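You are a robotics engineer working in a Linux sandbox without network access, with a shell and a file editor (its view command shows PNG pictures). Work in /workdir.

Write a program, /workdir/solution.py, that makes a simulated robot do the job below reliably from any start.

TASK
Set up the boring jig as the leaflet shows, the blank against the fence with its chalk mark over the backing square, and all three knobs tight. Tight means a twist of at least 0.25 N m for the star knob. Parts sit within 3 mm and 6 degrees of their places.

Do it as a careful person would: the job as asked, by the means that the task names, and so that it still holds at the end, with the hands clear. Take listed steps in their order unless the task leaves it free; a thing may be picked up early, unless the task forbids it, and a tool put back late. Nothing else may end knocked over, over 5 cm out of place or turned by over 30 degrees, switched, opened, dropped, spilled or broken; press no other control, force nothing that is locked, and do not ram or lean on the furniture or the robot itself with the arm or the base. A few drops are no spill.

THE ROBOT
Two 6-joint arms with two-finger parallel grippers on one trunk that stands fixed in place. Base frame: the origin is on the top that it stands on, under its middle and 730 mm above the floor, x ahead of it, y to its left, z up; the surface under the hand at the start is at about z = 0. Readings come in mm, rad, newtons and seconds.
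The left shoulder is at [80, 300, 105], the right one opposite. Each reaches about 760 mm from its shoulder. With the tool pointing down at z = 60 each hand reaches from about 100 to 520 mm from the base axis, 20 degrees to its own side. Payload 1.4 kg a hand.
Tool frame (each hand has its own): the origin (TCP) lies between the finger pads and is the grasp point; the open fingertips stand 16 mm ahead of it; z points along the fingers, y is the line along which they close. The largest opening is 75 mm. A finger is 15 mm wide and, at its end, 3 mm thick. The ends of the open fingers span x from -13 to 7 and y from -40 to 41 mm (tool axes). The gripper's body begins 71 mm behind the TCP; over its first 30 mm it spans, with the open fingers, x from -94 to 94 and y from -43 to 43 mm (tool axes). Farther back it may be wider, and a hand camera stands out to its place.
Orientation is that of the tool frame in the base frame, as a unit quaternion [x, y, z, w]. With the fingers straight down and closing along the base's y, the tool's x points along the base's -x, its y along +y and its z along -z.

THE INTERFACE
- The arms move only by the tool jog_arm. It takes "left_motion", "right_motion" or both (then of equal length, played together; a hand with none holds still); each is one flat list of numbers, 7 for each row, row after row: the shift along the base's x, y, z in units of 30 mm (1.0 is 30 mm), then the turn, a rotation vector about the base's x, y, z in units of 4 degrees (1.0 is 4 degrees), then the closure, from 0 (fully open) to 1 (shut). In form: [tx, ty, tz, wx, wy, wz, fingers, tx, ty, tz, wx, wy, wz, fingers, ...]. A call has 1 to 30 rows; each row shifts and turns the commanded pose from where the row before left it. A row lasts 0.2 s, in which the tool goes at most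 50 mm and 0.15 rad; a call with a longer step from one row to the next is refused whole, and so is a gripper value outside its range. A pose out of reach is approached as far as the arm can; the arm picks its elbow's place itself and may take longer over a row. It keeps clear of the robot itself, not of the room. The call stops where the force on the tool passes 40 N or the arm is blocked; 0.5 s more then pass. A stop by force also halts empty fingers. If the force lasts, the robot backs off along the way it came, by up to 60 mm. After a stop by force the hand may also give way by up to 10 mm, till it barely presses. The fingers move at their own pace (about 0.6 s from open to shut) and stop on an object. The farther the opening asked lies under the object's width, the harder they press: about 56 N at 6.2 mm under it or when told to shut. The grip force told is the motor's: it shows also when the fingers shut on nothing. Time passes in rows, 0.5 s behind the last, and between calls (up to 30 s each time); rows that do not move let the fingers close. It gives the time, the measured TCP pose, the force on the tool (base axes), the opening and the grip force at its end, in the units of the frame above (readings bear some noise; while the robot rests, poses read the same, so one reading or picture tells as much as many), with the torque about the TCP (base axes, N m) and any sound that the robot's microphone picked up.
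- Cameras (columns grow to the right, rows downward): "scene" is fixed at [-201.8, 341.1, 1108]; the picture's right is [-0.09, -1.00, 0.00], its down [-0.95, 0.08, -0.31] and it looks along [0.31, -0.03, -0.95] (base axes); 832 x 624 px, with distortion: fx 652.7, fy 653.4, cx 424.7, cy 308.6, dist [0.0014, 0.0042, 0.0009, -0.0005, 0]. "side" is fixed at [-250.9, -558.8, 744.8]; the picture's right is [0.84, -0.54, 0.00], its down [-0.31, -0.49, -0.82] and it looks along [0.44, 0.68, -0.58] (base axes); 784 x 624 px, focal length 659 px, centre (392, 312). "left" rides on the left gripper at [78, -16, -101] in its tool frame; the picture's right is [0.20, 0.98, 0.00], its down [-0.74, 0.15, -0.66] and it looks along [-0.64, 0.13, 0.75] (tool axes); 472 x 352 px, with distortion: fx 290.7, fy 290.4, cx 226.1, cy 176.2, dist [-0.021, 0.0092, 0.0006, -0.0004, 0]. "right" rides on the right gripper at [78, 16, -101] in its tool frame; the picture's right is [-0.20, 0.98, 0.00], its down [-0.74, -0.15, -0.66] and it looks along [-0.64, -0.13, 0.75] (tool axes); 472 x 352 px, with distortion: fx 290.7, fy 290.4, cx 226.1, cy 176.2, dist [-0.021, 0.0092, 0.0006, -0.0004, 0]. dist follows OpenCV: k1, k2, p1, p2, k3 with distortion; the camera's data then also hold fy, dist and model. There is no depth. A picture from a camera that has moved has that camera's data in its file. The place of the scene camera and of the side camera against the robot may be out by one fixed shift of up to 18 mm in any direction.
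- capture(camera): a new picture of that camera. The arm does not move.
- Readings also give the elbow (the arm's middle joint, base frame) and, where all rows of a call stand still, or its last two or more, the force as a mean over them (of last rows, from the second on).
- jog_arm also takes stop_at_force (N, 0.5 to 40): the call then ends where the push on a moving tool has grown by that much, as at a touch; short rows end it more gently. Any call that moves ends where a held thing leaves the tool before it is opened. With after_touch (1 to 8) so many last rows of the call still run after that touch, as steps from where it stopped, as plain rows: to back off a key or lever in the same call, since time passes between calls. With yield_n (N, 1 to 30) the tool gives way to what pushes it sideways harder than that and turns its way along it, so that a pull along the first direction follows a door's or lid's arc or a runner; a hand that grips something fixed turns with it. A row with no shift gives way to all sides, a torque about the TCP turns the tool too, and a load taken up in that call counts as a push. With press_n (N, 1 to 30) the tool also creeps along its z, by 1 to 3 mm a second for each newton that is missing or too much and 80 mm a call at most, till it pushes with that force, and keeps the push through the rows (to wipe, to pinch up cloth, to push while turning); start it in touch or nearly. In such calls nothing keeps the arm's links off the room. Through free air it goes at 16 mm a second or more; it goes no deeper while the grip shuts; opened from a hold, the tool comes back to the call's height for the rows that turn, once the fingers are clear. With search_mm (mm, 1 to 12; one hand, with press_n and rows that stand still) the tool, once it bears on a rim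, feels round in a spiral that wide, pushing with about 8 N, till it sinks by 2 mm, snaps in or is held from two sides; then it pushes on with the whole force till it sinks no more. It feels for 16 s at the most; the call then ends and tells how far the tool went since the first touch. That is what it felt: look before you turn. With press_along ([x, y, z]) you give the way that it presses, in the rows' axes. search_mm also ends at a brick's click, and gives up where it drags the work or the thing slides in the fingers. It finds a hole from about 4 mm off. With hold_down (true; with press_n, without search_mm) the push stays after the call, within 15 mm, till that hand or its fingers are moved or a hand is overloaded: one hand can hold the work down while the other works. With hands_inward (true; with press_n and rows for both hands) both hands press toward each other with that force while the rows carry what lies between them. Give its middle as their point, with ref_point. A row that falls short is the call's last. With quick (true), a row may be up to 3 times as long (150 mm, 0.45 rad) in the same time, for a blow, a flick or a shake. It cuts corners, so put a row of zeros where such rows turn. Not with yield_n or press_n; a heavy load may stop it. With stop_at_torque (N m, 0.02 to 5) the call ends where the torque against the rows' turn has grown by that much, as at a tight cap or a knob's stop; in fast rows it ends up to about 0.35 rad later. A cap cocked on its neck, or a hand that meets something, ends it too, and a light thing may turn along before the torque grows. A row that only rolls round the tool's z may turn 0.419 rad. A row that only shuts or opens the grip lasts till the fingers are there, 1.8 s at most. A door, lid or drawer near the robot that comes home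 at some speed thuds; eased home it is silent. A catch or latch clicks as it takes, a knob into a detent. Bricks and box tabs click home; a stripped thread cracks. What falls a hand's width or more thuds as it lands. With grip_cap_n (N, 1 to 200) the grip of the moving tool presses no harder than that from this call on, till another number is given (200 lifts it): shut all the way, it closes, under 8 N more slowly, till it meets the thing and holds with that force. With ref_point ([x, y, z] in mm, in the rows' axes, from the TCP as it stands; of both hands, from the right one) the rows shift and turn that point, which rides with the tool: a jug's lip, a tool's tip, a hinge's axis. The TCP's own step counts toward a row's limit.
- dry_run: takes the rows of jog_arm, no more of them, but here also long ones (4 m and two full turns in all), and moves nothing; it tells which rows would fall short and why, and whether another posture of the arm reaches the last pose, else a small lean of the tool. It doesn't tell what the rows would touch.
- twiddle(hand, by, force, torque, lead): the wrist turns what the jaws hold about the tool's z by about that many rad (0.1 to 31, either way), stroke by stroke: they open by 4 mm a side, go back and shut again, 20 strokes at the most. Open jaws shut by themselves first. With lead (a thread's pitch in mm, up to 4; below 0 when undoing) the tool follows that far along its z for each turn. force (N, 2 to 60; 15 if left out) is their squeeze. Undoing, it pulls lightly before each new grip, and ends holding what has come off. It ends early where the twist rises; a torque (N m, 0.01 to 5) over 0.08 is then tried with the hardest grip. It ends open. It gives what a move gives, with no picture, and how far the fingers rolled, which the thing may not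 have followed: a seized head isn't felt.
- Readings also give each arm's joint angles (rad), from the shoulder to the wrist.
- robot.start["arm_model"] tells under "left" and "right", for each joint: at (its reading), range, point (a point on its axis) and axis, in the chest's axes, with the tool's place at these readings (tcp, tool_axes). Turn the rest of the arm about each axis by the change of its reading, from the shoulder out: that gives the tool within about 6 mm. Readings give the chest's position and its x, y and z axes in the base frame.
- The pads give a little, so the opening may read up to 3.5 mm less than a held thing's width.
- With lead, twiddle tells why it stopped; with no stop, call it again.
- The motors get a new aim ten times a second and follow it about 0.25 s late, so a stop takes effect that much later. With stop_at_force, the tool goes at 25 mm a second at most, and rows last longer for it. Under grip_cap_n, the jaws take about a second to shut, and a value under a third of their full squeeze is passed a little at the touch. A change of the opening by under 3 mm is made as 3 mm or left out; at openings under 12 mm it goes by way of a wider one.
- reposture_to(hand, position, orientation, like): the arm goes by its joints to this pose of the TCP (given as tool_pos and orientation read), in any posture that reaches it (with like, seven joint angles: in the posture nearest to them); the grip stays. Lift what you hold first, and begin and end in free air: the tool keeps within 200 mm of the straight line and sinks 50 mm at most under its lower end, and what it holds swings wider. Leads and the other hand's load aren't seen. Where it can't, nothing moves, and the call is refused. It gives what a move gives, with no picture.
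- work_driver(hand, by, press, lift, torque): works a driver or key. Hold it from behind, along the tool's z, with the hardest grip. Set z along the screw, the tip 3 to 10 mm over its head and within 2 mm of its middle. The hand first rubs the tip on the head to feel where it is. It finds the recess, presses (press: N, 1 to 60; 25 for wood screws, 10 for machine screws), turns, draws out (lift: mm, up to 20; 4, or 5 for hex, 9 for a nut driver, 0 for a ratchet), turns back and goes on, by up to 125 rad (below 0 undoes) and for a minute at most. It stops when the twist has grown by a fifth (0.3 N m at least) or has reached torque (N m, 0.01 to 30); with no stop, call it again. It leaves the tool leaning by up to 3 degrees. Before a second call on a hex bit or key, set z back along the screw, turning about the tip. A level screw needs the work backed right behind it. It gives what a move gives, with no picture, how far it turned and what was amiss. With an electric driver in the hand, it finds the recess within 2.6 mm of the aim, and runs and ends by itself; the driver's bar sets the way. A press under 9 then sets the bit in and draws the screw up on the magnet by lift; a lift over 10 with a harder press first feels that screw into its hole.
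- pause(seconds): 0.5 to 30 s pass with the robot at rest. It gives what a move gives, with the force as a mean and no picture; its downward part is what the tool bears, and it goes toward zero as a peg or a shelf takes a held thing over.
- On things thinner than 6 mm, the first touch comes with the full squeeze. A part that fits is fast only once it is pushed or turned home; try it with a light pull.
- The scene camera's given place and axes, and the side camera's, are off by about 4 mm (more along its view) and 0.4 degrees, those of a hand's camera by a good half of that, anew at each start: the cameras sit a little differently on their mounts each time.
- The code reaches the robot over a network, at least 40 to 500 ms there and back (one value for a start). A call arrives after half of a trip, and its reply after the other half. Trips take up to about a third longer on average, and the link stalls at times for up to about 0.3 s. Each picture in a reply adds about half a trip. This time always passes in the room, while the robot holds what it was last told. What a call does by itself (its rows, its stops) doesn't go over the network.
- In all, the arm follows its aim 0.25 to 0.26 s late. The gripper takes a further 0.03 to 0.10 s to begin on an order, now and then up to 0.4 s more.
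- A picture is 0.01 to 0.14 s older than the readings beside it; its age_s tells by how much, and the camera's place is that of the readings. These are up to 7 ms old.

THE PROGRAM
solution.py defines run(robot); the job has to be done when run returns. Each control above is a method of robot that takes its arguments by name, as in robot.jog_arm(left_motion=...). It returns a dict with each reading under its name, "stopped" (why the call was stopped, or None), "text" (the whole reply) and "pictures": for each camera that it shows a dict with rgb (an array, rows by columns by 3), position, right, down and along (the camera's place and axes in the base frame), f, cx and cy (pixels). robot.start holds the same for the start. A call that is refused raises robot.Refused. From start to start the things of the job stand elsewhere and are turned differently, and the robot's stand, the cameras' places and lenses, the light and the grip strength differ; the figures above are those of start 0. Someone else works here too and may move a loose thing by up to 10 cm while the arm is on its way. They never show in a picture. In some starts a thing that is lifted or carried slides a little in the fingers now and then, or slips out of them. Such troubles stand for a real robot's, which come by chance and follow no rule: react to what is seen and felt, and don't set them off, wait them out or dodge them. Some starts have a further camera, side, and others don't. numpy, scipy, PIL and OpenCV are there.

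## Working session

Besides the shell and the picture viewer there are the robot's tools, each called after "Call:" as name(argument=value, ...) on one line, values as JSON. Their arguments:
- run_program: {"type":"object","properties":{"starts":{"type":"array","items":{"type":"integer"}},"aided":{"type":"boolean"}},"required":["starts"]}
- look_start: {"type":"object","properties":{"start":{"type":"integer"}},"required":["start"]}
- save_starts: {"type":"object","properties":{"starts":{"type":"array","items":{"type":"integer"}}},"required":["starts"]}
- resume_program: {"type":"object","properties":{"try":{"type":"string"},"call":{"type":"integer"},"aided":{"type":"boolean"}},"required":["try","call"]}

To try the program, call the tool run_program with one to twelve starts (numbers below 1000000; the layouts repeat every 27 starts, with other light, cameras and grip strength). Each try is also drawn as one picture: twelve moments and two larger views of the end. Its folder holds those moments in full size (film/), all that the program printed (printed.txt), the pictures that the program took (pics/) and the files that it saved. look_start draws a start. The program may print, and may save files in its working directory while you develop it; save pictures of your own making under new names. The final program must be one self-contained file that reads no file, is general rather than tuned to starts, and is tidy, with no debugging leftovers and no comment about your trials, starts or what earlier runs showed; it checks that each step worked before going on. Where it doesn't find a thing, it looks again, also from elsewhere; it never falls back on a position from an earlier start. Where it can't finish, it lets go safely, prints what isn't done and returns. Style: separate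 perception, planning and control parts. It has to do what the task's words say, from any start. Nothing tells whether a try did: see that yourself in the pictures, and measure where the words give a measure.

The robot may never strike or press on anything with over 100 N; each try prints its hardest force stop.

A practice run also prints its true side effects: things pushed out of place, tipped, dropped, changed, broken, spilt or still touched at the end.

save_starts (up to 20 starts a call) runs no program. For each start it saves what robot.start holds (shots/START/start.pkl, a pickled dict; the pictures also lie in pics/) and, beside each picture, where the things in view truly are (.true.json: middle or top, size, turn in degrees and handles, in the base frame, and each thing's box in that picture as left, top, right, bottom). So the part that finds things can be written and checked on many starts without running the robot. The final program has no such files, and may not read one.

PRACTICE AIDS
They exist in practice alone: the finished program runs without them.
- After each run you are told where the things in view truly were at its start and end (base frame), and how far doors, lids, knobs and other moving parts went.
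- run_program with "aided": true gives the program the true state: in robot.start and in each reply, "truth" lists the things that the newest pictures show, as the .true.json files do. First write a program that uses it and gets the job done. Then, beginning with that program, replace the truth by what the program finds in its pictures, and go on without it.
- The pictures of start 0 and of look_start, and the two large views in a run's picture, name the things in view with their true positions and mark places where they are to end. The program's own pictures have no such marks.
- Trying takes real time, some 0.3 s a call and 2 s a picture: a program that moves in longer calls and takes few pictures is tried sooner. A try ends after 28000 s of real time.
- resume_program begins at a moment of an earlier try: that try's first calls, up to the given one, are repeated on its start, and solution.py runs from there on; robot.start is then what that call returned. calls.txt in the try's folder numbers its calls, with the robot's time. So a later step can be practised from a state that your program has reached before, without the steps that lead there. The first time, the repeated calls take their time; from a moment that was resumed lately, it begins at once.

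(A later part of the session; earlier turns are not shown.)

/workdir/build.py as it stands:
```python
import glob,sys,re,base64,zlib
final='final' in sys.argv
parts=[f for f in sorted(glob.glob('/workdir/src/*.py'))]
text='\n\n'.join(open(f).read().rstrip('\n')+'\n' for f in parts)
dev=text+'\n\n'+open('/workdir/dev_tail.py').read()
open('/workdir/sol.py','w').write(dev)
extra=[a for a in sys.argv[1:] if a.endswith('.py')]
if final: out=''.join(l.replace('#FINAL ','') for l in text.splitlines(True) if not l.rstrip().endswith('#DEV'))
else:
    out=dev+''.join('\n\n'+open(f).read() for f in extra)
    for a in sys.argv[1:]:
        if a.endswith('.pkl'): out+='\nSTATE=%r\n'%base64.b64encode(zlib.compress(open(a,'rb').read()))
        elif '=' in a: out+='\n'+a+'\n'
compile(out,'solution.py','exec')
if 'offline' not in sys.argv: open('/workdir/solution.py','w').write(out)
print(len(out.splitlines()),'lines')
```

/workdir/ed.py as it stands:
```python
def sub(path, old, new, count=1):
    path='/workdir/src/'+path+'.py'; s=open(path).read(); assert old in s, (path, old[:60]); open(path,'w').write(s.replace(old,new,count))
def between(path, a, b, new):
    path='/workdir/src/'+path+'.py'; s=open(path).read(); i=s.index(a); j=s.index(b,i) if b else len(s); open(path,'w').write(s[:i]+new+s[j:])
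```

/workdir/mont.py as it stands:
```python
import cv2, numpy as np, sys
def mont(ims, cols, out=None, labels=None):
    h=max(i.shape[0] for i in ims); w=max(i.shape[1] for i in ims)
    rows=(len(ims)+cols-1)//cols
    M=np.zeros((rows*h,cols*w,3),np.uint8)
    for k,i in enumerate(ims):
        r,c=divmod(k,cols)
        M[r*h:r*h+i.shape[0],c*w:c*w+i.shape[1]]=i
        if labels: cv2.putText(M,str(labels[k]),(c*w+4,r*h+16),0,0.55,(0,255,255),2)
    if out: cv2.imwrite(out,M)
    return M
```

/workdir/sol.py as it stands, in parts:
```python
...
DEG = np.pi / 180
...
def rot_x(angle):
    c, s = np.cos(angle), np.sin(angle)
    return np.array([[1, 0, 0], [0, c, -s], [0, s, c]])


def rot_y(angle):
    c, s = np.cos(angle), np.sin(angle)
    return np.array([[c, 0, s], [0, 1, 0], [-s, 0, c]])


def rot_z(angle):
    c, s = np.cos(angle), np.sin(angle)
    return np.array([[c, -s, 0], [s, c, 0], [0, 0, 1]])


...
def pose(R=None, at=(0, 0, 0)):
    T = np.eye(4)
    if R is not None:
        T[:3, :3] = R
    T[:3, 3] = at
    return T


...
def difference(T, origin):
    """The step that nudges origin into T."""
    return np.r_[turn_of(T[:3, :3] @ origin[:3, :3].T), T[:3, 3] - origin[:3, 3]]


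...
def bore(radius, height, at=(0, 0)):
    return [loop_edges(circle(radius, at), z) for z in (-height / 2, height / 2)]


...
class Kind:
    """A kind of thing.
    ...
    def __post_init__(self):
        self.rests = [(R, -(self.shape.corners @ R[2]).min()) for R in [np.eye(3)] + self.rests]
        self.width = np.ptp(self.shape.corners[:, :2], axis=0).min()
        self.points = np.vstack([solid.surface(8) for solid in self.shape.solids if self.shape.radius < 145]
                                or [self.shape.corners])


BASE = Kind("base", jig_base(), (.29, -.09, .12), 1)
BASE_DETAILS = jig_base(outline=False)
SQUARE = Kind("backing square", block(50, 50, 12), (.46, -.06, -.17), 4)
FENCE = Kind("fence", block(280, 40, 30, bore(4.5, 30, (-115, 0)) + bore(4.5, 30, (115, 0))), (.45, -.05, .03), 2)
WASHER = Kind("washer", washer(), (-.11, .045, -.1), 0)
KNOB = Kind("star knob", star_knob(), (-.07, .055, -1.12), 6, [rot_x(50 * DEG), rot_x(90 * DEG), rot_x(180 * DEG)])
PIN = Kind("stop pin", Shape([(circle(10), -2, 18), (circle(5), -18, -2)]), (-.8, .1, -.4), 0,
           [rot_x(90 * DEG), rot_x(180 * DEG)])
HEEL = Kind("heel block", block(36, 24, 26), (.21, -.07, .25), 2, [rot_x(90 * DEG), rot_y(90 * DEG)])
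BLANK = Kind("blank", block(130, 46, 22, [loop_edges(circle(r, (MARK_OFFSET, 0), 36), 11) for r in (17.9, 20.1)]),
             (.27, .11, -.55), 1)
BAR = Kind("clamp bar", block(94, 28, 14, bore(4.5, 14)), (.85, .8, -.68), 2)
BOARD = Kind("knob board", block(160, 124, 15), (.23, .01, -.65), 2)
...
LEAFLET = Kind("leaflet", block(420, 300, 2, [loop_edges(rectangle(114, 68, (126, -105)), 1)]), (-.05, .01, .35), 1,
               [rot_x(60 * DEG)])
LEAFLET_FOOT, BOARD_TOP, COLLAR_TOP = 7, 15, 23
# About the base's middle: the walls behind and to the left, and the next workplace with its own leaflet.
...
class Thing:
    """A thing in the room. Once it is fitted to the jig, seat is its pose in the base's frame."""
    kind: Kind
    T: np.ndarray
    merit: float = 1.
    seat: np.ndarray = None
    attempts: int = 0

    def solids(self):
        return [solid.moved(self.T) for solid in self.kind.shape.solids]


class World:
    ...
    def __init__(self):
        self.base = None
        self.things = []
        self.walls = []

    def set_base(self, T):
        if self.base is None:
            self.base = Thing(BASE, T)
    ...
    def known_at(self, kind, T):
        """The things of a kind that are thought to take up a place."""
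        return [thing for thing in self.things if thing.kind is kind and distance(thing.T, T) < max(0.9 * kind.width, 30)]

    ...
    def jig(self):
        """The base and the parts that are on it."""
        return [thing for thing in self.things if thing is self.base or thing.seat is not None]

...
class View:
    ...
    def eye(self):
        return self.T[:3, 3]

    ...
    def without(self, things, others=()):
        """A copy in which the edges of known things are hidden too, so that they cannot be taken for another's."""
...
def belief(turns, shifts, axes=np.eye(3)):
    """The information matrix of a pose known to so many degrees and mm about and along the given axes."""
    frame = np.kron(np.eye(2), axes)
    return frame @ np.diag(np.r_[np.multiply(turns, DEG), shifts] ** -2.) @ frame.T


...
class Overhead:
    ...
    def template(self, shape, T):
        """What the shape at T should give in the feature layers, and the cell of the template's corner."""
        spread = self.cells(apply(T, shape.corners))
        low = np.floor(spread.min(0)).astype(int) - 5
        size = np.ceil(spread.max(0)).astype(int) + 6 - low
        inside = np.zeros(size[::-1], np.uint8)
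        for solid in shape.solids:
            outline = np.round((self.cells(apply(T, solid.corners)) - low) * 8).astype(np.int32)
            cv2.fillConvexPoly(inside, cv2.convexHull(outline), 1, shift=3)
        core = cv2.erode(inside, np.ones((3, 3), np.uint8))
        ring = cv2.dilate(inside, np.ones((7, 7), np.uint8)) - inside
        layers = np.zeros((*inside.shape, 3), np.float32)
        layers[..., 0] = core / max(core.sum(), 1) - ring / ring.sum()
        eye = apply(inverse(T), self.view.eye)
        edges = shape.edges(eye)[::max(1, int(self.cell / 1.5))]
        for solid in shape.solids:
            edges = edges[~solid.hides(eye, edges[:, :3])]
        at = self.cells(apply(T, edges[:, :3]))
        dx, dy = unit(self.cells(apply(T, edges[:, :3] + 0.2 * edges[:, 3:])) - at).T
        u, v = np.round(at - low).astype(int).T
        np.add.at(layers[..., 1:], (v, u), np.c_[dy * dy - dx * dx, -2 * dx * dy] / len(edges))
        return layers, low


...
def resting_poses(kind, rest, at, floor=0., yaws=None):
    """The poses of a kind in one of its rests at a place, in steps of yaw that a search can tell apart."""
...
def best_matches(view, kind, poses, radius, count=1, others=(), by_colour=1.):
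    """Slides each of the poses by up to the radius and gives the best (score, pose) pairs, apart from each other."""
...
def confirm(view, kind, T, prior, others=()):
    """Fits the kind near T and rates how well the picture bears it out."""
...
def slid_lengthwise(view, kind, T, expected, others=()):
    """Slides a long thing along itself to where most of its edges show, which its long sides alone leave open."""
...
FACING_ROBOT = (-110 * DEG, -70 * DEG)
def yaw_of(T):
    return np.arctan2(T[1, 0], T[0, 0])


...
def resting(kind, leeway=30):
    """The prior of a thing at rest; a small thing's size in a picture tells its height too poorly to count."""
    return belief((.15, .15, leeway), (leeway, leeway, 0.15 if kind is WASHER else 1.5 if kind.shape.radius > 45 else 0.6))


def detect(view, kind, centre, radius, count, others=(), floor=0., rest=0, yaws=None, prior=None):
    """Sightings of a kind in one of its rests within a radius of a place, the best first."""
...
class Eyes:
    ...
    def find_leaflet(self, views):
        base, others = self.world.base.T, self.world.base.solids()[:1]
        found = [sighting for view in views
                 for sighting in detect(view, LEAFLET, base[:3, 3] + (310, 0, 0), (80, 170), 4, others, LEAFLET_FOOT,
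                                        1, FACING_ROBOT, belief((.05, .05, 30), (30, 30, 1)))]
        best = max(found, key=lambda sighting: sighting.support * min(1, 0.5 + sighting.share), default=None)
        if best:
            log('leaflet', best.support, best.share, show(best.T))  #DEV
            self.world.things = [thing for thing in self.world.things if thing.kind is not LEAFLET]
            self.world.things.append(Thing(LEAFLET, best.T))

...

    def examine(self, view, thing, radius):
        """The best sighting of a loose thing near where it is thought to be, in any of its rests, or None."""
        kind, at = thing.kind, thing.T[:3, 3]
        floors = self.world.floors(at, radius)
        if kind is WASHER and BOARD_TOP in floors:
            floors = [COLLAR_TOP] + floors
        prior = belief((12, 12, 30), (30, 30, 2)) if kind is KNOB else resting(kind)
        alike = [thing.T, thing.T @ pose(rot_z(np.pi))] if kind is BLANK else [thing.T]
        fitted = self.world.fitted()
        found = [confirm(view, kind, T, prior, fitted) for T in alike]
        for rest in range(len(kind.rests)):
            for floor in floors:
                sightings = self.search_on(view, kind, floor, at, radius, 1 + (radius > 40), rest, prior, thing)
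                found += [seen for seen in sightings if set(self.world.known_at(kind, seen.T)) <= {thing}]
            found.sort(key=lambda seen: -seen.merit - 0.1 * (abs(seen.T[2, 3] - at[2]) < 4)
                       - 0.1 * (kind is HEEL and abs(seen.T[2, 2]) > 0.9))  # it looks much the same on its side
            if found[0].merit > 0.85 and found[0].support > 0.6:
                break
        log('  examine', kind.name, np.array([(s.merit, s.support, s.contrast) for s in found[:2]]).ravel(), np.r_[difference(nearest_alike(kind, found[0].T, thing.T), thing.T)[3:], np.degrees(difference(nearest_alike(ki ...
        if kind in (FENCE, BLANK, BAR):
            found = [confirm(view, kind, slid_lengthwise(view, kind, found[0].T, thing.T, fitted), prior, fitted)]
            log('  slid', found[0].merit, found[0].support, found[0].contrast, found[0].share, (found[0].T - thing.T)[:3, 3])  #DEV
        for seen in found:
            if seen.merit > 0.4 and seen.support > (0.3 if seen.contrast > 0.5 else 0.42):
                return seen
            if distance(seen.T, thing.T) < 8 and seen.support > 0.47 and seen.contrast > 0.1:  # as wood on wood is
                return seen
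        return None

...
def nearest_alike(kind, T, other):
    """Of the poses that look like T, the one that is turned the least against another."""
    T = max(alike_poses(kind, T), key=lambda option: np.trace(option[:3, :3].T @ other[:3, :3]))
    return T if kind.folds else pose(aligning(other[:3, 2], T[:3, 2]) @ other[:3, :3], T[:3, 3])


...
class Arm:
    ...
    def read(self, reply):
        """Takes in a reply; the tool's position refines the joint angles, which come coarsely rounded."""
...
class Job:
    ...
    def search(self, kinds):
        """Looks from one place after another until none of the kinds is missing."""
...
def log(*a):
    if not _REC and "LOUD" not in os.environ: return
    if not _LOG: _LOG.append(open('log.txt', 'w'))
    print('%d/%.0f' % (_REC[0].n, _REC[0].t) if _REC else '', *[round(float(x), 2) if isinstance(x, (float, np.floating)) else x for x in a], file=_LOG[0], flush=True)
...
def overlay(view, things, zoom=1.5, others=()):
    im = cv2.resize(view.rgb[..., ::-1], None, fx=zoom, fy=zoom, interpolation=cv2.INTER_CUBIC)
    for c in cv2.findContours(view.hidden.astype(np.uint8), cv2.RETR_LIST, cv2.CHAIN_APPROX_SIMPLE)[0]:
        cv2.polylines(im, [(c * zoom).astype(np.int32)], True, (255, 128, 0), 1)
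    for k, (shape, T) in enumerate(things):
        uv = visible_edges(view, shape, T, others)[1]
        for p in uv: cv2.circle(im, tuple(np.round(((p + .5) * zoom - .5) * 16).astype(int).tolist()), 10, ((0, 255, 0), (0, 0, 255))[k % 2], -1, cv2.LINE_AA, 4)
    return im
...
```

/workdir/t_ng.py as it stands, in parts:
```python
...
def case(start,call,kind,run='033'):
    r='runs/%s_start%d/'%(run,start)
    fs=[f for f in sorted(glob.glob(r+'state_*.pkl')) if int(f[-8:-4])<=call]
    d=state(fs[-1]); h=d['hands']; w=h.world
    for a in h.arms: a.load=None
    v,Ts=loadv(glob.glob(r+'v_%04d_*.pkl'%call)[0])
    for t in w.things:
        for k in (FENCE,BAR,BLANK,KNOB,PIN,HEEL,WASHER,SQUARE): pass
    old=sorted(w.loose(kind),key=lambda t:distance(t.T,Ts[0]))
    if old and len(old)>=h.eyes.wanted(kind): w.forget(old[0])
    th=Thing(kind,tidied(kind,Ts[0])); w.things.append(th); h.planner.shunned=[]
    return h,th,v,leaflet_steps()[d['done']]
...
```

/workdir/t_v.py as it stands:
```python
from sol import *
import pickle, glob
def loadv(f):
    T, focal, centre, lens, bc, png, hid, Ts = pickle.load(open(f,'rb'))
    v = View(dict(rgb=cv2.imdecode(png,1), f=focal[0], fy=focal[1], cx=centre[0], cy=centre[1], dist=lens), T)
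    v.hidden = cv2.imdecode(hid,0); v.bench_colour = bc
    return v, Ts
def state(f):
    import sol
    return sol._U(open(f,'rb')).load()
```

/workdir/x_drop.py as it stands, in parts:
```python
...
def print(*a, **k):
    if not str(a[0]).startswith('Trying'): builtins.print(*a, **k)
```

```bash
cd /workdir; . fn.sh; f 033_start22 363 392 200 | grep -v "examine\|slid"; cat src/1_geometry.py | sed -n 1,148p | grep -n "^def \|^class \|    def " ; grep -n "rests\|rest\b" src/*.py | cut -c1-170
```

```text
363/796 TROUBLE the stop pin is not under the hand
365/802  plan left 0 0.19 35 True 16.0 [80.7 10.   2. ]
369/812    adrift [ -0.4   -2.42 -10.21] [-0.2 -0.9 10.1]
370/813    rested [ 0.33 -0.16 -1.  ]
371/815    adrift [ -0.47  -0.31 -11.05] [-0.3 -0.8  9.1]
372/816    rested [-0.48 -0.26 -1.29]
373/818    adrift [ -0.87  -0.22 -11.23] [-2.1  0.1  9.4]
374/819    rested [ 0.18 -0.42 -1.08]
375/822    adrift [ -0.89  -0.32 -10.92] [-2.5  0.8  9.9]
376/822    rested [-0.05 -0.36 -1.16]
377/825    stopped: None 27.6 [-2.8 -2.2 23. ]
377/825     creep [ -0.8   -0.36 -27.43] [-2.8 -2.2 23. ]
378/826    stopped: stopped in row 1 (left hand): the force on the tool passed its limit at 44 N (the readings are from after the stop); the commanded pose is now the measured one 33.5 [0.  1.  2.2]
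378/826     creep [ -0.01  -7.36 -30.18] [0.  1.  2.2]
379/827    stopped: None 29.43 [-3.4  2.9 29.7]
379/827     creep [ -0.61  -2.67 -23.91] [-3.4  2.9 29.7]
380/828    stopped: stopped in row 1 (left hand): the force on the tool passed its limit at 56 N (the readings are from after the stop); the commanded pose is now the measured one 41.47 [-0.2 -0.7  2.
381/830 TROUBLE the fingers met something on their way down
383/833    adrift [-1.21  7.84  8.9 ] [ 1.  -0.7  0.1]
384/834    rested [-0.3  -0.11  0.08]
387/840 TROUBLE the stop pin is not where it was
387/840 FAILED right stop pin the stop pin is not where it was
387/840 STEP heel block
390/847     dry run every row is in reach
391/847     dry run every row is in reach
391/847  plan left 0 0.74 51 True 4.0 [ 35. -69.   9.]
391/847 TROUBLE there is no free way for the arm
9:def rot_x(angle):
14:def rot_y(angle):
19:def rot_z(angle):
24:def turn(vector):
29:def turn_of(R):
34:def pose(R=None, at=(0, 0, 0)):
42:def inverse(T):
46:def apply(T, points):
50:def shifted(T, shift):
54:def nudged(T, step):
59:def swung(T, centre, angle):
64:def difference(T, origin):
69:def distance(A, B):
73:def in_place(A, B, mm=2.6, degrees=4.):
78:def unit(vector):
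82:def angle_between(a, b):
86:def aligning(a, b):
91:def rectangle(length, width, at=(0, 0)):
95:def circle(radius, at=(0, 0), sides=24):
100:def raised(outline, z):
104:class Solid:
107:    def __init__(self, corners, planes=None):
115:    def prism(cls, outline, bottom, top):
119:    def box(cls, xs, ys, zs):
122:    def moved(self, T):
126:    def gap(self, points):
130:    def hides(self, eye, points, skin=0.4):
139:    def surface(self, spacing):
src/2_robot.py:40:    rest = rot_x(-lean) @ rot_y(-pitch) @ local
src/2_robot.py:50:    roll = np.arctan2(rest[1, 0], rest[0, 0])
src/2_robot.py:55:    """How far the joints are from their nearest limit."""
src/3_things.py:91:    rests: its usual resting poses on a flat top, as (rotation, height of its origin).
src/3_things.py:97:    rests: list = field(default_factory=list)
src/3_things.py:100:        self.rests = [(R, -(self.shape.corners @ R[2]).min()) for R in [np.eye(3)] + self.rests]
src/3_things.py:204:                        0 if thing is self.base else thing.kind.rests[0][1]))
src/5_search.py:110:def resting_poses(kind, rest, at, floor=0., yaws=None):
src/5_search.py:111:    """The poses of a kind in one of its rests at a place, in steps of yaw that a search can tell apart."""
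src/5_search.py:112:    R, height = rest
src/7_eyes.py:18:    """The prior of a thing at rest; a small thing's size in a picture tells its height too poorly to count."""
src/7_eyes.py:22:def detect(view, kind, centre, radius, count, others=(), floor=0., rest=0, yaws=None, prior=None):
src/7_eyes.py:23:    """Sightings of a kind in one of its rests within a radius of a place, the best first."""
src/7_eyes.py:25:    rest, prior = kind.rests[rest], resting(kind) if prior is None else prior
src/7_eyes.py:26:    for score, T in best_matches(view, kind, resting_poses(kind, rest, centre, floor, yaws), radius, count, others):
src/7_eyes.py:29:            poses = resting_poses(kind, rest, T[:3, 3], floor, near)
src/7_eyes.py:126:    def search_on(self, view, kind, floor, at, radius, count, rest=0, prior=None, sought=None):
src/7_eyes.py:136:        return [sighting for sighting in detect(view, kind, at, radius, count, others, floor, rest, prior=prior)
src/7_eyes.py:141:        """Looks all over a picture for things of some kinds; if thorough, in every rest and on every top."""
src/7_eyes.py:152:            for rest, place in itertools.product(range(len(kind.rests) if thorough else 1), places):
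src/7_eyes.py:153:                for sighting in self.search_on(view, kind, *place, STOCK[kind] + 2, rest):
src/7_eyes.py:235:            poses = resting_poses(BASE, BASE.rests[0], base[:3, 3], BASE_FEET, (yaw_of(base) - 0.1, yaw_of(base) + 0.1))
src/7_eyes.py:276:        """The best sighting of a loose thing near where it is thought to be, in any of its rests, or None."""
src/7_eyes.py:285:        for rest in range(len(kind.rests)):
src/7_eyes.py:287:                sightings = self.search_on(view, kind, floor, at, radius, 1 + (radius > 40), rest, prior, thing)
src/8_planning.py:483:        for R, height in thing.kind.rests:
src/8_planning.py:505:        """Steps that put a thing down on the free front of the base between two grasps, upright or in another rest."""
src/8_planning.py:509:        seats = [pose(rot_z(yaw * DEG) @ R, (*spot, height or kind.rests[0][1])) for spot in ((-85, -48), (103, -48))
src/8_planning.py:514:                stops.append(np.r_[way, 0, 0, -(kind.shape.corners @ turn(way)[2]).min() - kind.rests[0][1]])
src/9_arm.py:133:            self.rest()
src/9_arm.py:150:            self.rest()
src/9_arm.py:152:    def rest(self):
src/A_skills.py:463:            self.arm.rest()
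```

```bash
cd /workdir; python3 - <<'E'
import glob,re,numpy as np
m=[];s=[]
for f in glob.glob('runs/03[01]_*/log.txt'):
    L=open(f).read().splitlines()
    for i,l in enumerate(L):
        if ' creep ' in l:
            v=np.array(re.search(r'\[(.*?)\]',l).group(1).split(),float); m.append((np.linalg.norm(v),f[5:-8],l[:60]))
            if ' settle ' in L[i-1]:
                v=np.array(re.search(r'\[(.*?)\]',L[i-1]).group(1).split(),float); s.append((np.linalg.norm(v),f[5:-8],L[i-1][:60]))
print(len(m),sorted(m)[-4:]);print(len(s),sorted(s)[-4:])
E
sed -n 60,148p src/1_geometry.py
```

```text
577 [(np.float64(4.290011654995823), '031_start223', '613/1318     creep [0.99 1.05 4.04] [5.3 5.  0.8]'), (np.float64(4.729080248843321), '030_start208', '465/944     creep [ 0.48 -1.27  4.53] [ 3.5 -5.1  0.7]'), (np.float64(5.493168484581553), '031_start223', '250/503     creep [-0.38  2.33  4.96] [ -9.2 -10.4  -2.9]'), (np.float64(6.704483574444791), '031_start223', '251/504     creep [-1.55 -1.26 -6.4 ] [-2.  -2.4 -0.6]')]
417 [(np.float64(3.6714438576668984), '031_start231', '435/1139     settle [-0.11  0.85 -3.57] [-0.27 -0.5   0.63 -'), (np.float64(4.004122875237472), '030_start189', '128/278     settle [-1.55 -1.53 -3.36] [-0.1  -0.17 -0.03 -0'), (np.float64(5.024917909777233), '031_start226', '242/599     settle [-2.71 -2.24 -3.59] [-0.11 -1.16  0.84 -0'), (np.float64(5.119160087358081), '031_start223', '249/501     settle [-0.43 -0.72 -5.05] [-0.03 -0.23 -0.07  0')]
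    """T turned about the upright through a point."""
    return pose(rot_z(angle) @ T[:3, :3], centre + rot_z(angle) @ (T[:3, 3] - centre))


def difference(T, origin):
    """The step that nudges origin into T."""
    return np.r_[turn_of(T[:3, :3] @ origin[:3, :3].T), T[:3, 3] - origin[:3, 3]]


def distance(A, B):
    return np.linalg.norm(A[:3, 3] - B[:3, 3])


def in_place(A, B, mm=2.6, degrees=4.):
    """Whether two poses differ by less than a length and an angle."""
    return distance(A, B) < mm and np.linalg.norm(difference(A, B)[:3]) < degrees * DEG


def unit(vector):
    return vector / (np.linalg.norm(vector, axis=-1, keepdims=True) + 1e-12)


def angle_between(a, b):
    return np.arccos(np.clip(unit(a) @ unit(b), -1, 1))


def aligning(a, b):
    """The least rotation that takes direction a to direction b."""
    return turn(unit(np.cross(a, b)) * angle_between(a, b))


def rectangle(length, width, at=(0, 0)):
    return np.array([(-1, -1), (1, -1), (1, 1), (-1, 1)]) * (length / 2, width / 2) + at


def circle(radius, at=(0, 0), sides=24):
    angles = np.arange(sides) * 2 * np.pi / sides
    return np.c_[np.cos(angles), np.sin(angles)] * radius + at


def raised(outline, z):
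    return np.c_[outline, np.full(len(outline), z)]


class Solid:
    """A convex body, kept as its corners and the planes of its faces."""

    def __init__(self, corners, planes=None):
        self.corners = np.asarray(corners, float)
        if planes is None:
            planes = np.unique(ConvexHull(self.corners).equations.round(5), axis=0)
        self.planes = planes
        self.low, self.high = self.corners.min(0), self.corners.max(0)

    @classmethod
    def prism(cls, outline, bottom, top):
        return cls(np.vstack([raised(outline, bottom), raised(outline, top)]))

    @classmethod
    def box(cls, xs, ys, zs):
        return cls(list(itertools.product(xs, ys, zs)))

    def moved(self, T):
        normals = self.planes[:, :3] @ T[:3, :3].T
        return Solid(apply(T, self.corners), np.c_[normals, self.planes[:, 3] - normals @ T[:3, 3]])

    def gap(self, points):
        """A lower bound of each point's distance from the body; negative inside."""
        return (points @ self.planes[:, :3].T + self.planes[:, 3]).max(-1)

    def hides(self, eye, points, skin=0.4):
        """Whether the sight line from the eye to each point passes through the body, less a thin skin."""
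        start = self.planes[:, :3] @ eye + self.planes[:, 3] + skin
        rate = (points - eye) @ self.planes[:, :3].T
        crossing = -start / np.where(np.abs(rate) < 1e-9, 1e-9, rate)
        enter = np.where(rate < 0, crossing, 0).max(1)
        leave = np.where(rate >= 0, crossing, 1).min(1)
        return np.maximum(enter, 0) < np.minimum(leave, 1)

    def surface(self, spacing):
        """Points spread over the body's faces."""
        points = []
        for a, b, c in self.corners[ConvexHull(self.corners).simplices]:
            n = int(max(np.linalg.norm([b - a, c - a, c - b], axis=1)) / spacing * 2) + 1
            i, j = np.triu_indices(n + 1)
            points.append(a + np.outer(i, b - a) / n + np.outer(n - j, c - a) / n)
        points = np.vstack(points)
        keep = np.unique(np.round(points / spacing), axis=0, return_index=True)[1]
        return np.vstack([self.corners, points[keep]])
```

```bash
cd /workdir; python3 - <<'E'
from ed import *
# ---- models
sub('3_things','''    rests: its usual resting poses on a flat top, as (rotation, height of its origin).''','''    rests: its resting poses on a flat top, upright first, as (rotation, height of its origin).''')
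sub('3_things','''        self.rests = [(R, -(self.shape.corners @ R[2]).min()) for R in [np.eye(3)] + self.rests]
''','''        self.rests = [self.set_down(R) for R in [np.eye(3)] + self.rests]
''')
sub('3_things','''                                or [self.shape.corners])

''','''                                or [self.shape.corners])

    def set_down(self, R):
        """A rotation, and the height of the origin at which the thing then touches a flat top."""
        return R, -(self.shape.corners @ R[2]).min()

''')
sub('3_things','''BASE = Kind("base"''','''ON_SIDE, ON_END, UPSIDE_DOWN = rot_x(90 * DEG), rot_y(90 * DEG), rot_x(180 * DEG)
BASE = Kind("base"''')
sub('3_things','''bore(4.5, 30, (115, 0))), (.45, -.05, .03), 2)''','''bore(4.5, 30, (115, 0))), (.45, -.05, .03), 2,
             [ON_SIDE])''')
sub('3_things','''[rot_x(50 * DEG), rot_x(90 * DEG), rot_x(180 * DEG)])''','''[rot_x(50 * DEG), ON_SIDE, UPSIDE_DOWN])''')
sub('3_things','''(-.8, .1, -.4), 0,
           [rot_x(90 * DEG), rot_x(180 * DEG)])''','''(-.8, .1, -.4), 0, [ON_SIDE, UPSIDE_DOWN])''')
sub('3_things','''[rot_x(90 * DEG), rot_y(90 * DEG)])''','''[ON_SIDE, ON_END])''')
sub('3_things','''(.27, .11, -.55), 1)''','''(.27, .11, -.55), 1, [ON_SIDE, UPSIDE_DOWN, ON_END])''')
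sub('3_things','''(.85, .8, -.68), 2)''','''(.85, .8, -.68), 2, [ON_SIDE])''')
sub('3_things','''LEAFLET_FOOT, BOARD_TOP''','''LONG_PARTS = (FENCE, BLANK, BAR)
BLOCKS = (*LONG_PARTS, SQUARE, HEEL)
LEAFLET_FOOT, BOARD_TOP''')
sub('3_things','''    attempts: int = 0
''','''    attempts: int = 0
    fallen: bool = False
''')
sub('3_things','''        self.walls = []

''','''        self.walls = []
        self.upset = set()  # the kinds of which a thing has fallen or gone astray, and may lie in any way

''')
# ---- perception
sub('7_eyes','''floor=0., rest=0, yaws=None, prior=None):''','''floor=0., rest=None, yaws=None, prior=None):''')
sub('7_eyes','''rest, prior = kind.rests[rest], resting''','''rest, prior = rest or kind.rests[0], resting''')
sub('7_eyes','''                                        1, FACING_ROBOT,''','''                                        LEAFLET.rests[1], FACING_ROBOT,''')
sub('7_eyes','''count, rest=0, prior=None, sought=None):''','''count, rest, prior=None, sought=None):''')
sub('7_eyes','''    def search_on(self''','''    def rests(self, kind):
        """The rests in which a kind is to be looked for."""
        return kind.rests[:1] if kind in LONG_PARTS and kind not in self.world.upset else kind.rests

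    def search_on(self''')
sub('7_eyes','''itertools.product(range(len(kind.rests) if thorough else 1), places)''','''itertools.product(self.rests(kind) if thorough else kind.rests[:1], places)''')
between('7_eyes','    def examine(self','        for seen in found:\n            if seen.merit > 0.4','''    def attitudes(self, kind):
        """The ways in which a loose thing may lie, as (rest, prior); a block that has fallen may lean on something."""
        prior = belief((12, 12, 30), (30, 30, 2)) if kind is KNOB else resting(kind)
        leans = [kind.set_down(rot_y(slope * DEG)) for slope in (8, 17, 28, 42, 60)]
        return [(rest, prior) for rest in self.rests(kind)] + [
            (lean, belief((10, 10, 30), (30, 30, 5))) for lean in leans
            if kind in BLOCKS and kind in self.world.upset and lean[1] < 55]

    def examine(self, view, thing, radius):
        """The best sighting of a loose thing near where it is thought to be, however it lies, or None."""
        kind, at, fitted = thing.kind, thing.T[:3, 3], self.world.fitted()

        def rank(seen):
            upright = kind in BLOCKS and abs(seen.T[2, 2]) > 0.999  # a block looks much the same on its side
            return -seen.merit - 0.1 * (abs(seen.T[2, 3] - at[2]) < 4) - 0.1 * upright

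        floors, attitudes = self.world.floors(at, radius), self.attitudes(kind)
        if kind is WASHER and BOARD_TOP in floors:
            floors = [COLLAR_TOP] + floors
        alike = [thing.T, thing.T @ pose(rot_z(np.pi))] if kind is BLANK else [thing.T]
        found, rivals = [], [confirm(view, kind, T, attitudes[0][1], fitted) for T in alike]
        for rest, prior in attitudes:
            for floor in floors:
                sightings = self.search_on(view, kind, floor, at, radius, 1 + (radius > 40), rest, prior, thing)
                rivals += [seen for seen in sightings if set(self.world.known_at(kind, seen.T)) <= {thing}]
            if rivals and kind in LONG_PARTS:
                slid = slid_lengthwise(view, kind, min(rivals, key=rank).T, thing.T, fitted)
                rivals = [confirm(view, kind, slid, prior, fitted)]
            if rivals and kind in self.world.upset: log('    rest', rest[0][2], np.array([(s.merit, s.support, s.contrast, *s.T[:3, 3], *s.T[2, :3]) for s in sorted(rivals, key=rank)[:1]]).ravel())  #DEV
            found, rivals = sorted(found + rivals, key=rank), []
            if found[0].merit > 0.85 and found[0].support > 0.6:
                break
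        log('  examine', kind.name, np.array([(s.merit, s.support, s.contrast) for s in found[:2]]).ravel(), np.r_[difference(nearest_alike(kind, found[0].T, thing.T), thing.T)[3:], np.degrees(difference(nearest_alike(kind, found[0].T, thing.T), thing.T)[:3])] if found else '')  #DEV
''')
E
python3 build.py offline; cat > t_up.py <<'E'
from t_ng import *
import os,sol
from mont import mont
from dev_over import overlay
CS=[(2,90,FENCE),(2,92,FENCE),(2,97,FENCE),(2,99,FENCE),(3,97,FENCE),(3,101,FENCE),(22,44,SQUARE),(22,46,SQUARE),(12,1000,BLANK),(12,1002,BLANK),(12,1007,BLANK),(12,1011,BLANK),(9,602,BAR),(9,604,BAR),(9,617,BAR),(24,668,BLANK),(24,670,BLANK),(24,672,BLANK),(24,828,BAR),(24,835,BAR)]
ims=[];lab=[]
for i,(s,c,k) in enumerate(CS):
    if len(sys.argv)>1 and str(i) not in sys.argv[1:]: continue
    h,th,v,st=case(s,c,k); h.world.upset.add(k); t0=time.time()
    print(i,s,c,k.name,th.T[:3,3])
    seen=h.eyes.examine(v,th,18) or h.eyes.examine(v,th,110)
    print('   ->',seen and np.r_[seen.merit,seen.support,seen.contrast,seen.T[:3,3],seen.T[2,:3]],round(time.time()-t0,1))
    ims.append(cv2.resize(overlay(v,[(k.shape,seen.T)] if seen else []),(354,264),interpolation=cv2.INTER_AREA)); lab.append('%d %d:%d'%(i,s,c))
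mont(ims,4,'v/a.png',lab)
E
sed -i 's/^from dev_over import overlay$//' t_up.py; python3 t_up.py
```

```text
2894 linesTraceback (most recent call last):
  File "/workdir/t_up.py", line 9, in <module>
    h,th,v,st=case(s,c,k); h.world.upset.add(k); t0=time.time()
                           ^^^^^^^^^^^^^
AttributeError: 'World' object has no attribute 'upset'
```

```bash
cd /workdir; sed -i 's/h.world.upset.add(k)/h.world.upset={k}/' t_up.py; sed -i 's/    for a in h.arms: a.load=None/    w.upset=set()\n    for a in h.arms: a.load=None/' t_ng.py; python3 t_up.py
```

```text
0 2 90 fence [323.21 347.7  103.14]
   -> None 4.4
1 2 92 fence [323.21 347.7  103.14]
   -> [  1.04   0.6    0.68 300.15 287.03  87.45   0.07   0.03   1.  ] 1.9
2 2 97 fence [317.93 362.64  53.03]
   -> [  0.79   0.72   0.42 306.76 346.89  57.02  -0.     1.    -0.  ] 1.8
3 2 99 fence [317.93 362.64  53.03]
   -> None 4.2
4 3 97 fence [344.27 452.92  47.29]
   -> None 4.3
5 3 101 fence [344.27 452.92  47.29]
   -> None 4.3
6 22 44 backing square [178.32  81.     5.97]
   -> [  0.9    0.53   0.8  178.32  81.     5.97  -0.    -0.     1.  ] 2.8
7 22 46 backing square [182.86  81.44   6.02]
   -> [  1.     0.58   0.82 182.87  81.44   6.02   0.     0.     1.  ] 2.9
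8 12 1000 blank [239.82  82.35  11.52]
   -> [  0.87   0.58   0.57 238.81  62.55  31.85   0.26   0.23   0.94] 11.1
9 12 1002 blank [239.82  82.35  11.52]
   -> [  0.7    0.46   0.58 236.18  62.6   31.39   0.29   0.12   0.95] 10.8
10 12 1007 blank [242.55  55.96  10.8 ]
   -> [  1.04   0.63   0.63 238.27  63.67  33.95   0.27   0.24   0.93] 4.2
11 12 1011 blank [243.56  59.    11.24]Traceback (most recent call last):
  File "/workdir/t_up.py", line 11, in <module>
    seen=h.eyes.examine(v,th,18) or h.eyes.examine(v,th,110)
                                    ~~~~~~~~~~~~~~^^^^^^^^^^
  File "/workdir/sol.py", line 1285, in examine
    sightings = self.search_on(view, kind, floor, at, radius, 1 + (radius > 40), rest, prior, thing)
  File "/workdir/sol.py", line 1123, in search_on
    return [sighting for sighting in detect(view, kind, at, radius, count, others, floor, rest, prior=prior)
                                     ~~~~~~^^^^^^^^^^^^^^^^^^^^^^^^^^^^^^^^^^^^^^^^^^^^^^^^^^^^^^^^^^^^^^^^^
  File "/workdir/sol.py", line 1009, in detect
    for score, T in best_matches(view, kind, resting_poses(kind, rest, centre, floor, yaws), radius, count, others):
                    ~~~~~~~~~~~~^^^^^^^^^^^^^^^^^^^^^^^^^^^^^^^^^^^^^^^^^^^^^^^^^^^^^^^^^^^^^^^^^^^^^^^^^^^^^^^^^^^
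  File "/workdir/sol.py", line 808, in best_matches
    template, low = plane.template(shape, T)
                    ~~~~~~~~~~~~~~^^^^^^^^^^
  File "/workdir/sol.py", line 769, in template
    np.add.at(layers[..., 1:], (v, u), np.c_[dy * dy - dx * dx, -2 * dx * dy] / len(edges))
    ~~~~~~~~~^^^^^^^^^^^^^^^^^^^^^^^^^^^^^^^^^^^^^^^^^^^^^^^^^^^^^^^^^^^^^^^^^^^^^^^^^^^^^^
IndexError: index 46 is out of bounds for axis 1 with size 46
```

View /workdir/v/a.png

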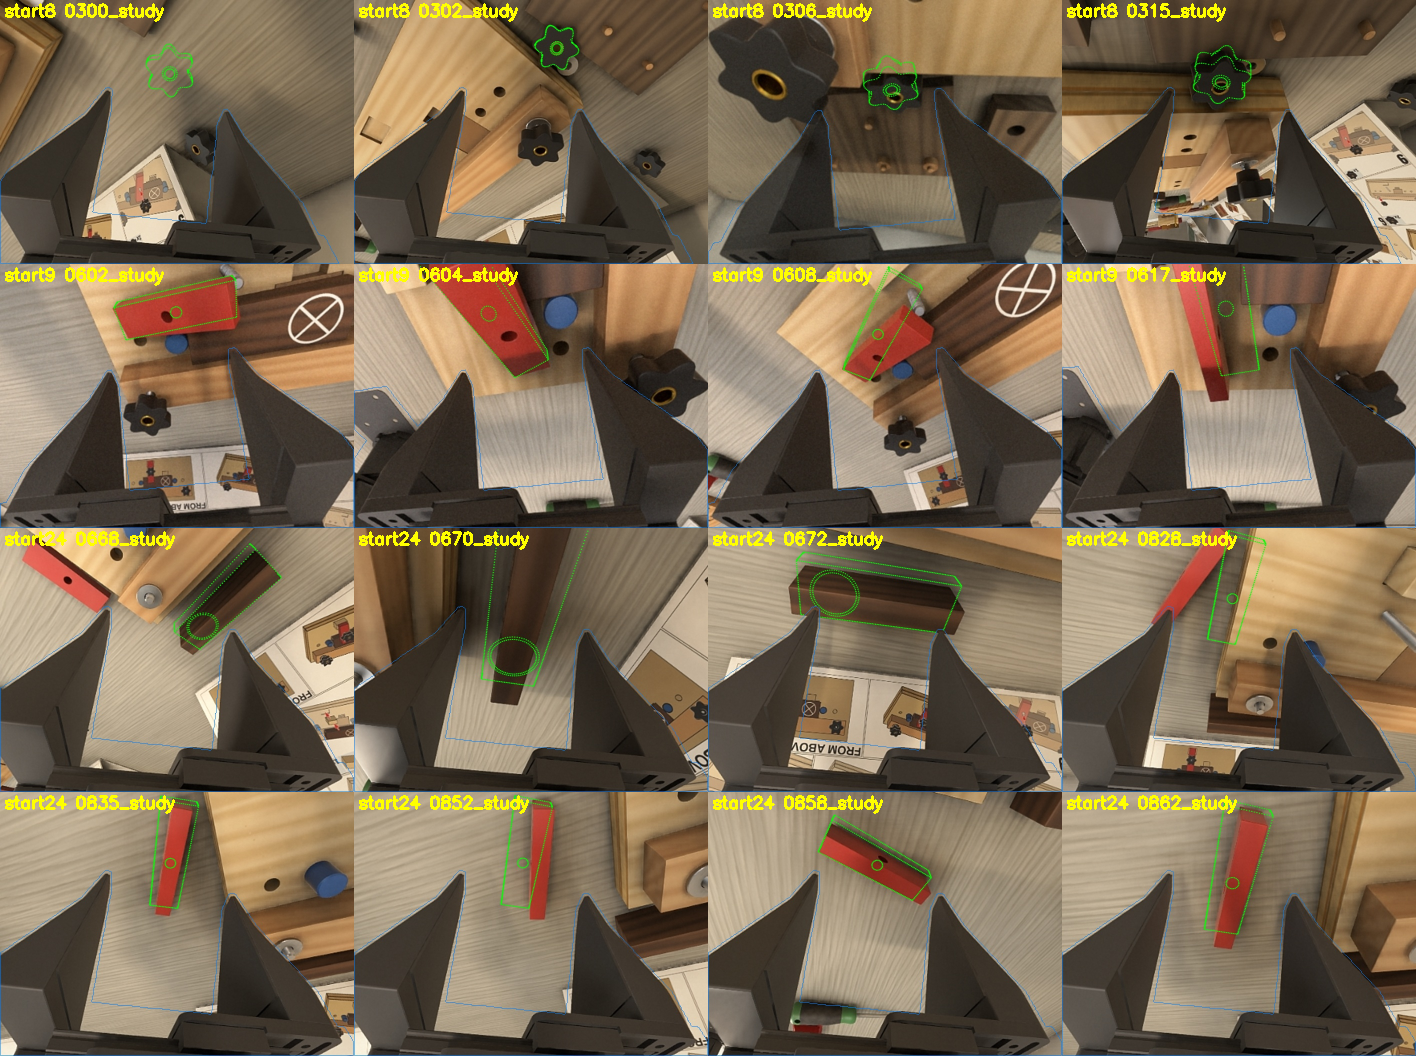

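```bash
cd /workdir; python3 - <<'E'
from ed import *
sub('5_search','''        u, v = np.round(at - low).astype(int).T
''','''        u, v = np.clip(np.round(at - low).astype(int), 0, size - 1).T
''')
E
python3 build.py offline; cat > t_up2.py <<'E'
from t_ng import *
import sol
from mont import mont
h,th,v,st=case(22,46,SQUARE); w=h.world
print(w.base.T[:3,3], w.floors(th.T[:3,3],18))
T=pose(th.T[:3,:3],(192,96,44))
for vv in (v,v.without(w.jig())):
  for r in (18,40):
    for s in detect(vv,SQUARE,th.T[:3,3],r,2,[],38): print(r,s.merit,s.support,s.contrast,s.T[:3,3])
  s=confirm(vv,SQUARE,T,resting(SQUARE)); print('true',s.merit,s.support,s.contrast,s.T[:3,3])
for (st_,c,at) in ((2,90,(307,346,58)),(2,92,(307,346,58)),(2,99,(307,346,58)),(3,97,(310,443,58)),(3,101,(310,443,58))):
  h,th,v,st=case(st_,c,FENCE); w=h.world
  print(st_,c,w.floors(th.T[:3,3],18))
  for vv in (v,v.without(w.jig())):
    b=max((confirm(vv,FENCE,pose(rot_z(y*DEG)@ON_SIDE,at),resting(FENCE)) for y in range(80,101,2)),key=lambda s:s.support)
    print('  true',np.r_[b.merit,b.support,b.contrast,b.share,b.T[:3,3],yaw_of(b.T)/DEG])
    for r in (18,110):
      for sc,T in best_matches(vv,FENCE,resting_poses(FENCE,FENCE.rests[1],th.T[:3,3],38),r,2): print('     ',r,np.r_[sc,T[:3,3],yaw_of(T)/DEG])
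E
python3 t_up2.py
```

```text
2894 lines
[277.52 149.75  38.  ] [38, 0]
18 0.5968544609918338 0.39539355485231475 0.5811651825424557 [177.73  92.32  43.28]
18 0.16021557728434355 0.15049733737768026 0.4098610535525678 [185.34  79.95  43.82]
40 0.5968544609918338 0.39539355485231475 0.5811651825424557 [177.73  92.32  43.28]
40 0.14574224032582275 0.12276294717250436 0.4570659455299317 [202.27  33.66  43.95]
true 0.14062963342301976 0.1653829321675766 0.3273760366819597 [192.1   97.48  44.05]
18 0.5757408313733855 0.3747751651942905 0.5914485287834923 [177.55  92.47  43.55]
18 0.18443184704581891 0.17358876286469205 0.4090487191730713 [185.71  79.74  43.63]
40 0.5757408313733855 0.3747751651942905 0.5914485287834923 [177.55  92.47  43.55]
40 0.09874501728864404 0.08371641709741237 0.45411441356707366 [203.08  36.15  44.1 ]
true 0.13535632633064318 0.1581435237865947 0.329524626677852 [192.16  97.51  44.03]
2 90 [38, 0]
  true [  0.72   0.59   0.47   0.34 305.9  346.43  57.9   91.6 ]
      18 [  0.61 308.78 366.95  58.    92.31]
      18 [ -1.   303.97 328.46  58.   -92.31]
      110 [  0.76 303.97 424.67  58.    92.31]
      110 [  0.57 342.45 318.84  58.   -89.23]
  true [  0.69   0.58   0.46   0.3  305.92 346.67  57.7   91.6 ]
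      18 [  0.56 337.64 366.95  58.   -86.15]
      18 [ -1.   303.97 328.46  58.   -92.31]
      110 [  0.67 323.21 424.67  58.   -80.  ]
      110 [  0.53 342.45 309.22  58.   -89.23]
2 92 [38, 0]
  true [  0.81   0.67   0.46   0.38 306.56 347.52  56.83  91.53]
      18 [  0.71 318.4  366.95  58.   -83.08]
      18 [ -1.   303.97 328.46  58.    92.31]
      110 [  0.8  308.78 424.67  58.    98.46]
      110 [  0.5  323.21 314.03  58.    92.31]
  true [  0.79   0.68   0.45   0.34 306.55 347.52  56.85  91.52]
      18 [  0.62 318.4  366.95  58.   -83.08]
      18 [ -1.   303.97 328.46  58.   -98.46]
      110 [  0.73 313.59 424.67  58.   -80.  ]
      110 [  0.46 323.21 314.03  58.    95.38]
2 99 [38, 0]
  true [  1.     0.83   0.47   0.21 306.16 345.82  58.12  91.66]
      18 [  0.69 337.17 381.88  58.    92.31]
      18 [ -1.   298.69 343.4   58.   -98.46]
      110 [  0.72 337.17 425.18  58.   -86.15]
      110 [  0.62 212.1  473.28  58.    89.23]
  true [  0.95   0.83   0.44   0.19 306.16 345.99  58.    91.66]
      18 [  0.65 337.17 381.88  58.    92.31]
      18 [ -1.   298.69 343.4   58.   -98.46]
      110 [  0.66 337.17 425.18  58.   -86.15]
      110 [  0.54 341.98 304.92  58.    86.15]
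3 97 [38, 0]
  true [  0.98   0.67   0.56   0.2  309.49 441.58  57.4   90.25]
      18 [   0.65  339.46  433.68   58.   -104.62]
      18 [ -1.   325.02 433.68  58.   -98.46]
      110 [  0.67 325.02 375.96  58.    76.92]
      110 [  0.53 339.46 501.03  58.   -89.23]
  true [  0.94   0.68   0.54   0.19 309.49 441.55  57.4   90.25]
      18 [   0.62  339.46  433.68   58.   -104.62]
      18 [ -1.   325.02 433.68  58.   -98.46]
      110 [  0.65 325.02 375.96  58.    76.92]
      110 [  0.51 349.08 486.6   58.    92.31]
3 101 [38, 0]
  true [  0.62   0.58   0.41   0.63 309.76 441.11  57.22  90.2 ]
      18 [  0.89 325.02 433.68  58.    83.08]
      18 [ -1.   325.02 433.68  58.    83.08]
      110 [  0.89 325.02 433.68  58.    83.08]
      110 [  0.56 334.65 544.32  58.    92.31]
  true [  0.6    0.59   0.39   0.59 309.76 439.88  57.26  90.21]
      18 [  0.81 325.02 433.68  58.    83.08]
      18 [ -1.   325.02 433.68  58.    83.08]
      110 [  0.81 325.02 433.68  58.    83.08]
      110 [  0.51 334.65 544.32  58.    92.31]
```

```bash
cd /workdir; cat > t_up2.py <<'E'
from t_ng import *
for (st_,c,at) in ((2,90,(307,346,58)),(2,92,(307,346,58)),(2,97,(307,346,58)),(2,99,(307,346,58)),(3,97,(310,443,58)),(3,101,(310,443,58))):
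  h,th,v,st=case(st_,c,FENCE); w=h.world
  print(st_,c,at,th.T[:3,3])
  vv=v.without(w.jig())
  for bc in (0.15,0):
    for r in (18,110):
      for sc,T in best_matches(vv,FENCE,resting_poses(FENCE,FENCE.rests[1],th.T[:3,3],38),r,1,(),bc):
        s=confirm(v,FENCE,T,resting(FENCE)); s2=confirm(v,FENCE,slid_lengthwise(v,FENCE,s.T,th.T),resting(FENCE))
        print('     ',bc,r,np.r_[sc,T[:3,3],yaw_of(T)/DEG],np.r_[s.support,s2.support,s2.T[:3,3]])
E
python3 t_up2.py
```

```text
2 90 (307, 346, 58) [323.21 347.7  103.14]
      0.15 18 [  0.39 337.64 366.95  58.    92.31] [  0.31   0.38 336.7  316.44  60.7 ]
      0.15 110 [  0.48 303.97 439.1   58.   -89.23] [  0.43   0.59 305.92 346.53  57.83]
      0 18 [  0.37 337.64 366.95  58.    92.31] [  0.31   0.38 336.7  316.44  60.7 ]
      0 110 [  0.45 303.97 439.1   58.   -89.23] [  0.43   0.59 305.92 346.53  57.83]
2 92 (307, 346, 58) [323.21 347.7  103.14]
      0.15 18 [  0.32 323.21 347.7   58.    98.46] [  0.19   0.13 344.89 229.27  57.85]
      0.15 110 [  0.4  313.59 419.86  58.   101.54] [  0.16   0.16 327.05 350.18  57.22]
      0 18 [  0.27 303.97 347.7   58.    92.31] [  0.67   0.68 306.7  347.84  56.57]
      0 110 [  0.35 299.16 439.1   58.    92.31] [  0.2    0.67 306.52 347.37  56.91]
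2 97 (307, 346, 58) [317.93 362.64  53.03]
      0.15 18 [  0.53 303.5  377.07  58.   -89.23] [  0.6    0.72 306.76 346.89  57.01]
      0.15 110 [  0.53 303.5  386.69  58.    92.31] [  0.58   0.72 306.77 346.9   57.  ]
      0 18 [  0.49 303.5  381.88  58.    92.31] [  0.58   0.72 306.77 346.9   57.  ]
      0 110 [  0.49 303.5  386.69  58.    92.31] [  0.58   0.72 306.77 346.9   57.  ]
2 99 (307, 346, 58) [317.93 362.64  53.03]
      0.15 18 [  0.46 337.17 381.88  58.    92.31] [  0.31   0.34 334.43 403.82  58.77]
      0.15 110 [  0.47 337.17 429.99  58.    92.31] [  0.15   0.41 336.75 315.36  58.83]
      0 18 [  0.42 337.17 381.88  58.    92.31] [  0.31   0.34 334.43 403.82  58.77]
      0 110 [  0.44 351.6  396.31  58.    86.15] [  0.13   0.13 340.13 271.2   58.28]
3 97 (310, 443, 58) [344.27 452.92  47.29]
      0.15 18 [  0.39 339.46 433.68  58.   -89.23] [  0.55   0.55 340.04 466.08  60.41]
      0.15 110 [  0.42 339.46 371.15  58.   -89.23] [  0.51   0.54 340.16 377.09  60.46]
      0 18 [  0.37 339.46 433.68  58.   -89.23] [  0.55   0.55 340.04 466.08  60.41]
      0 110 [  0.4  339.46 371.15  58.   -89.23] [  0.51   0.54 340.16 377.09  60.46]
3 101 (310, 443, 58) [344.27 452.92  47.29]
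      0.15 18 [  0.46 339.46 433.68  58.    89.23] [  0.32   0.34 339.17 477.87  58.4 ]
      0.15 110 [  0.46 339.46 428.87  58.    89.23] [  0.31   0.34 339.18 477.81  58.35]
      0 18 [  0.41 339.46 433.68  58.    89.23] [  0.32   0.34 339.17 477.87  58.4 ]
      0 110 [  0.42 339.46 428.87  58.    89.23] [  0.31   0.34 339.18 477.81  58.35]
```

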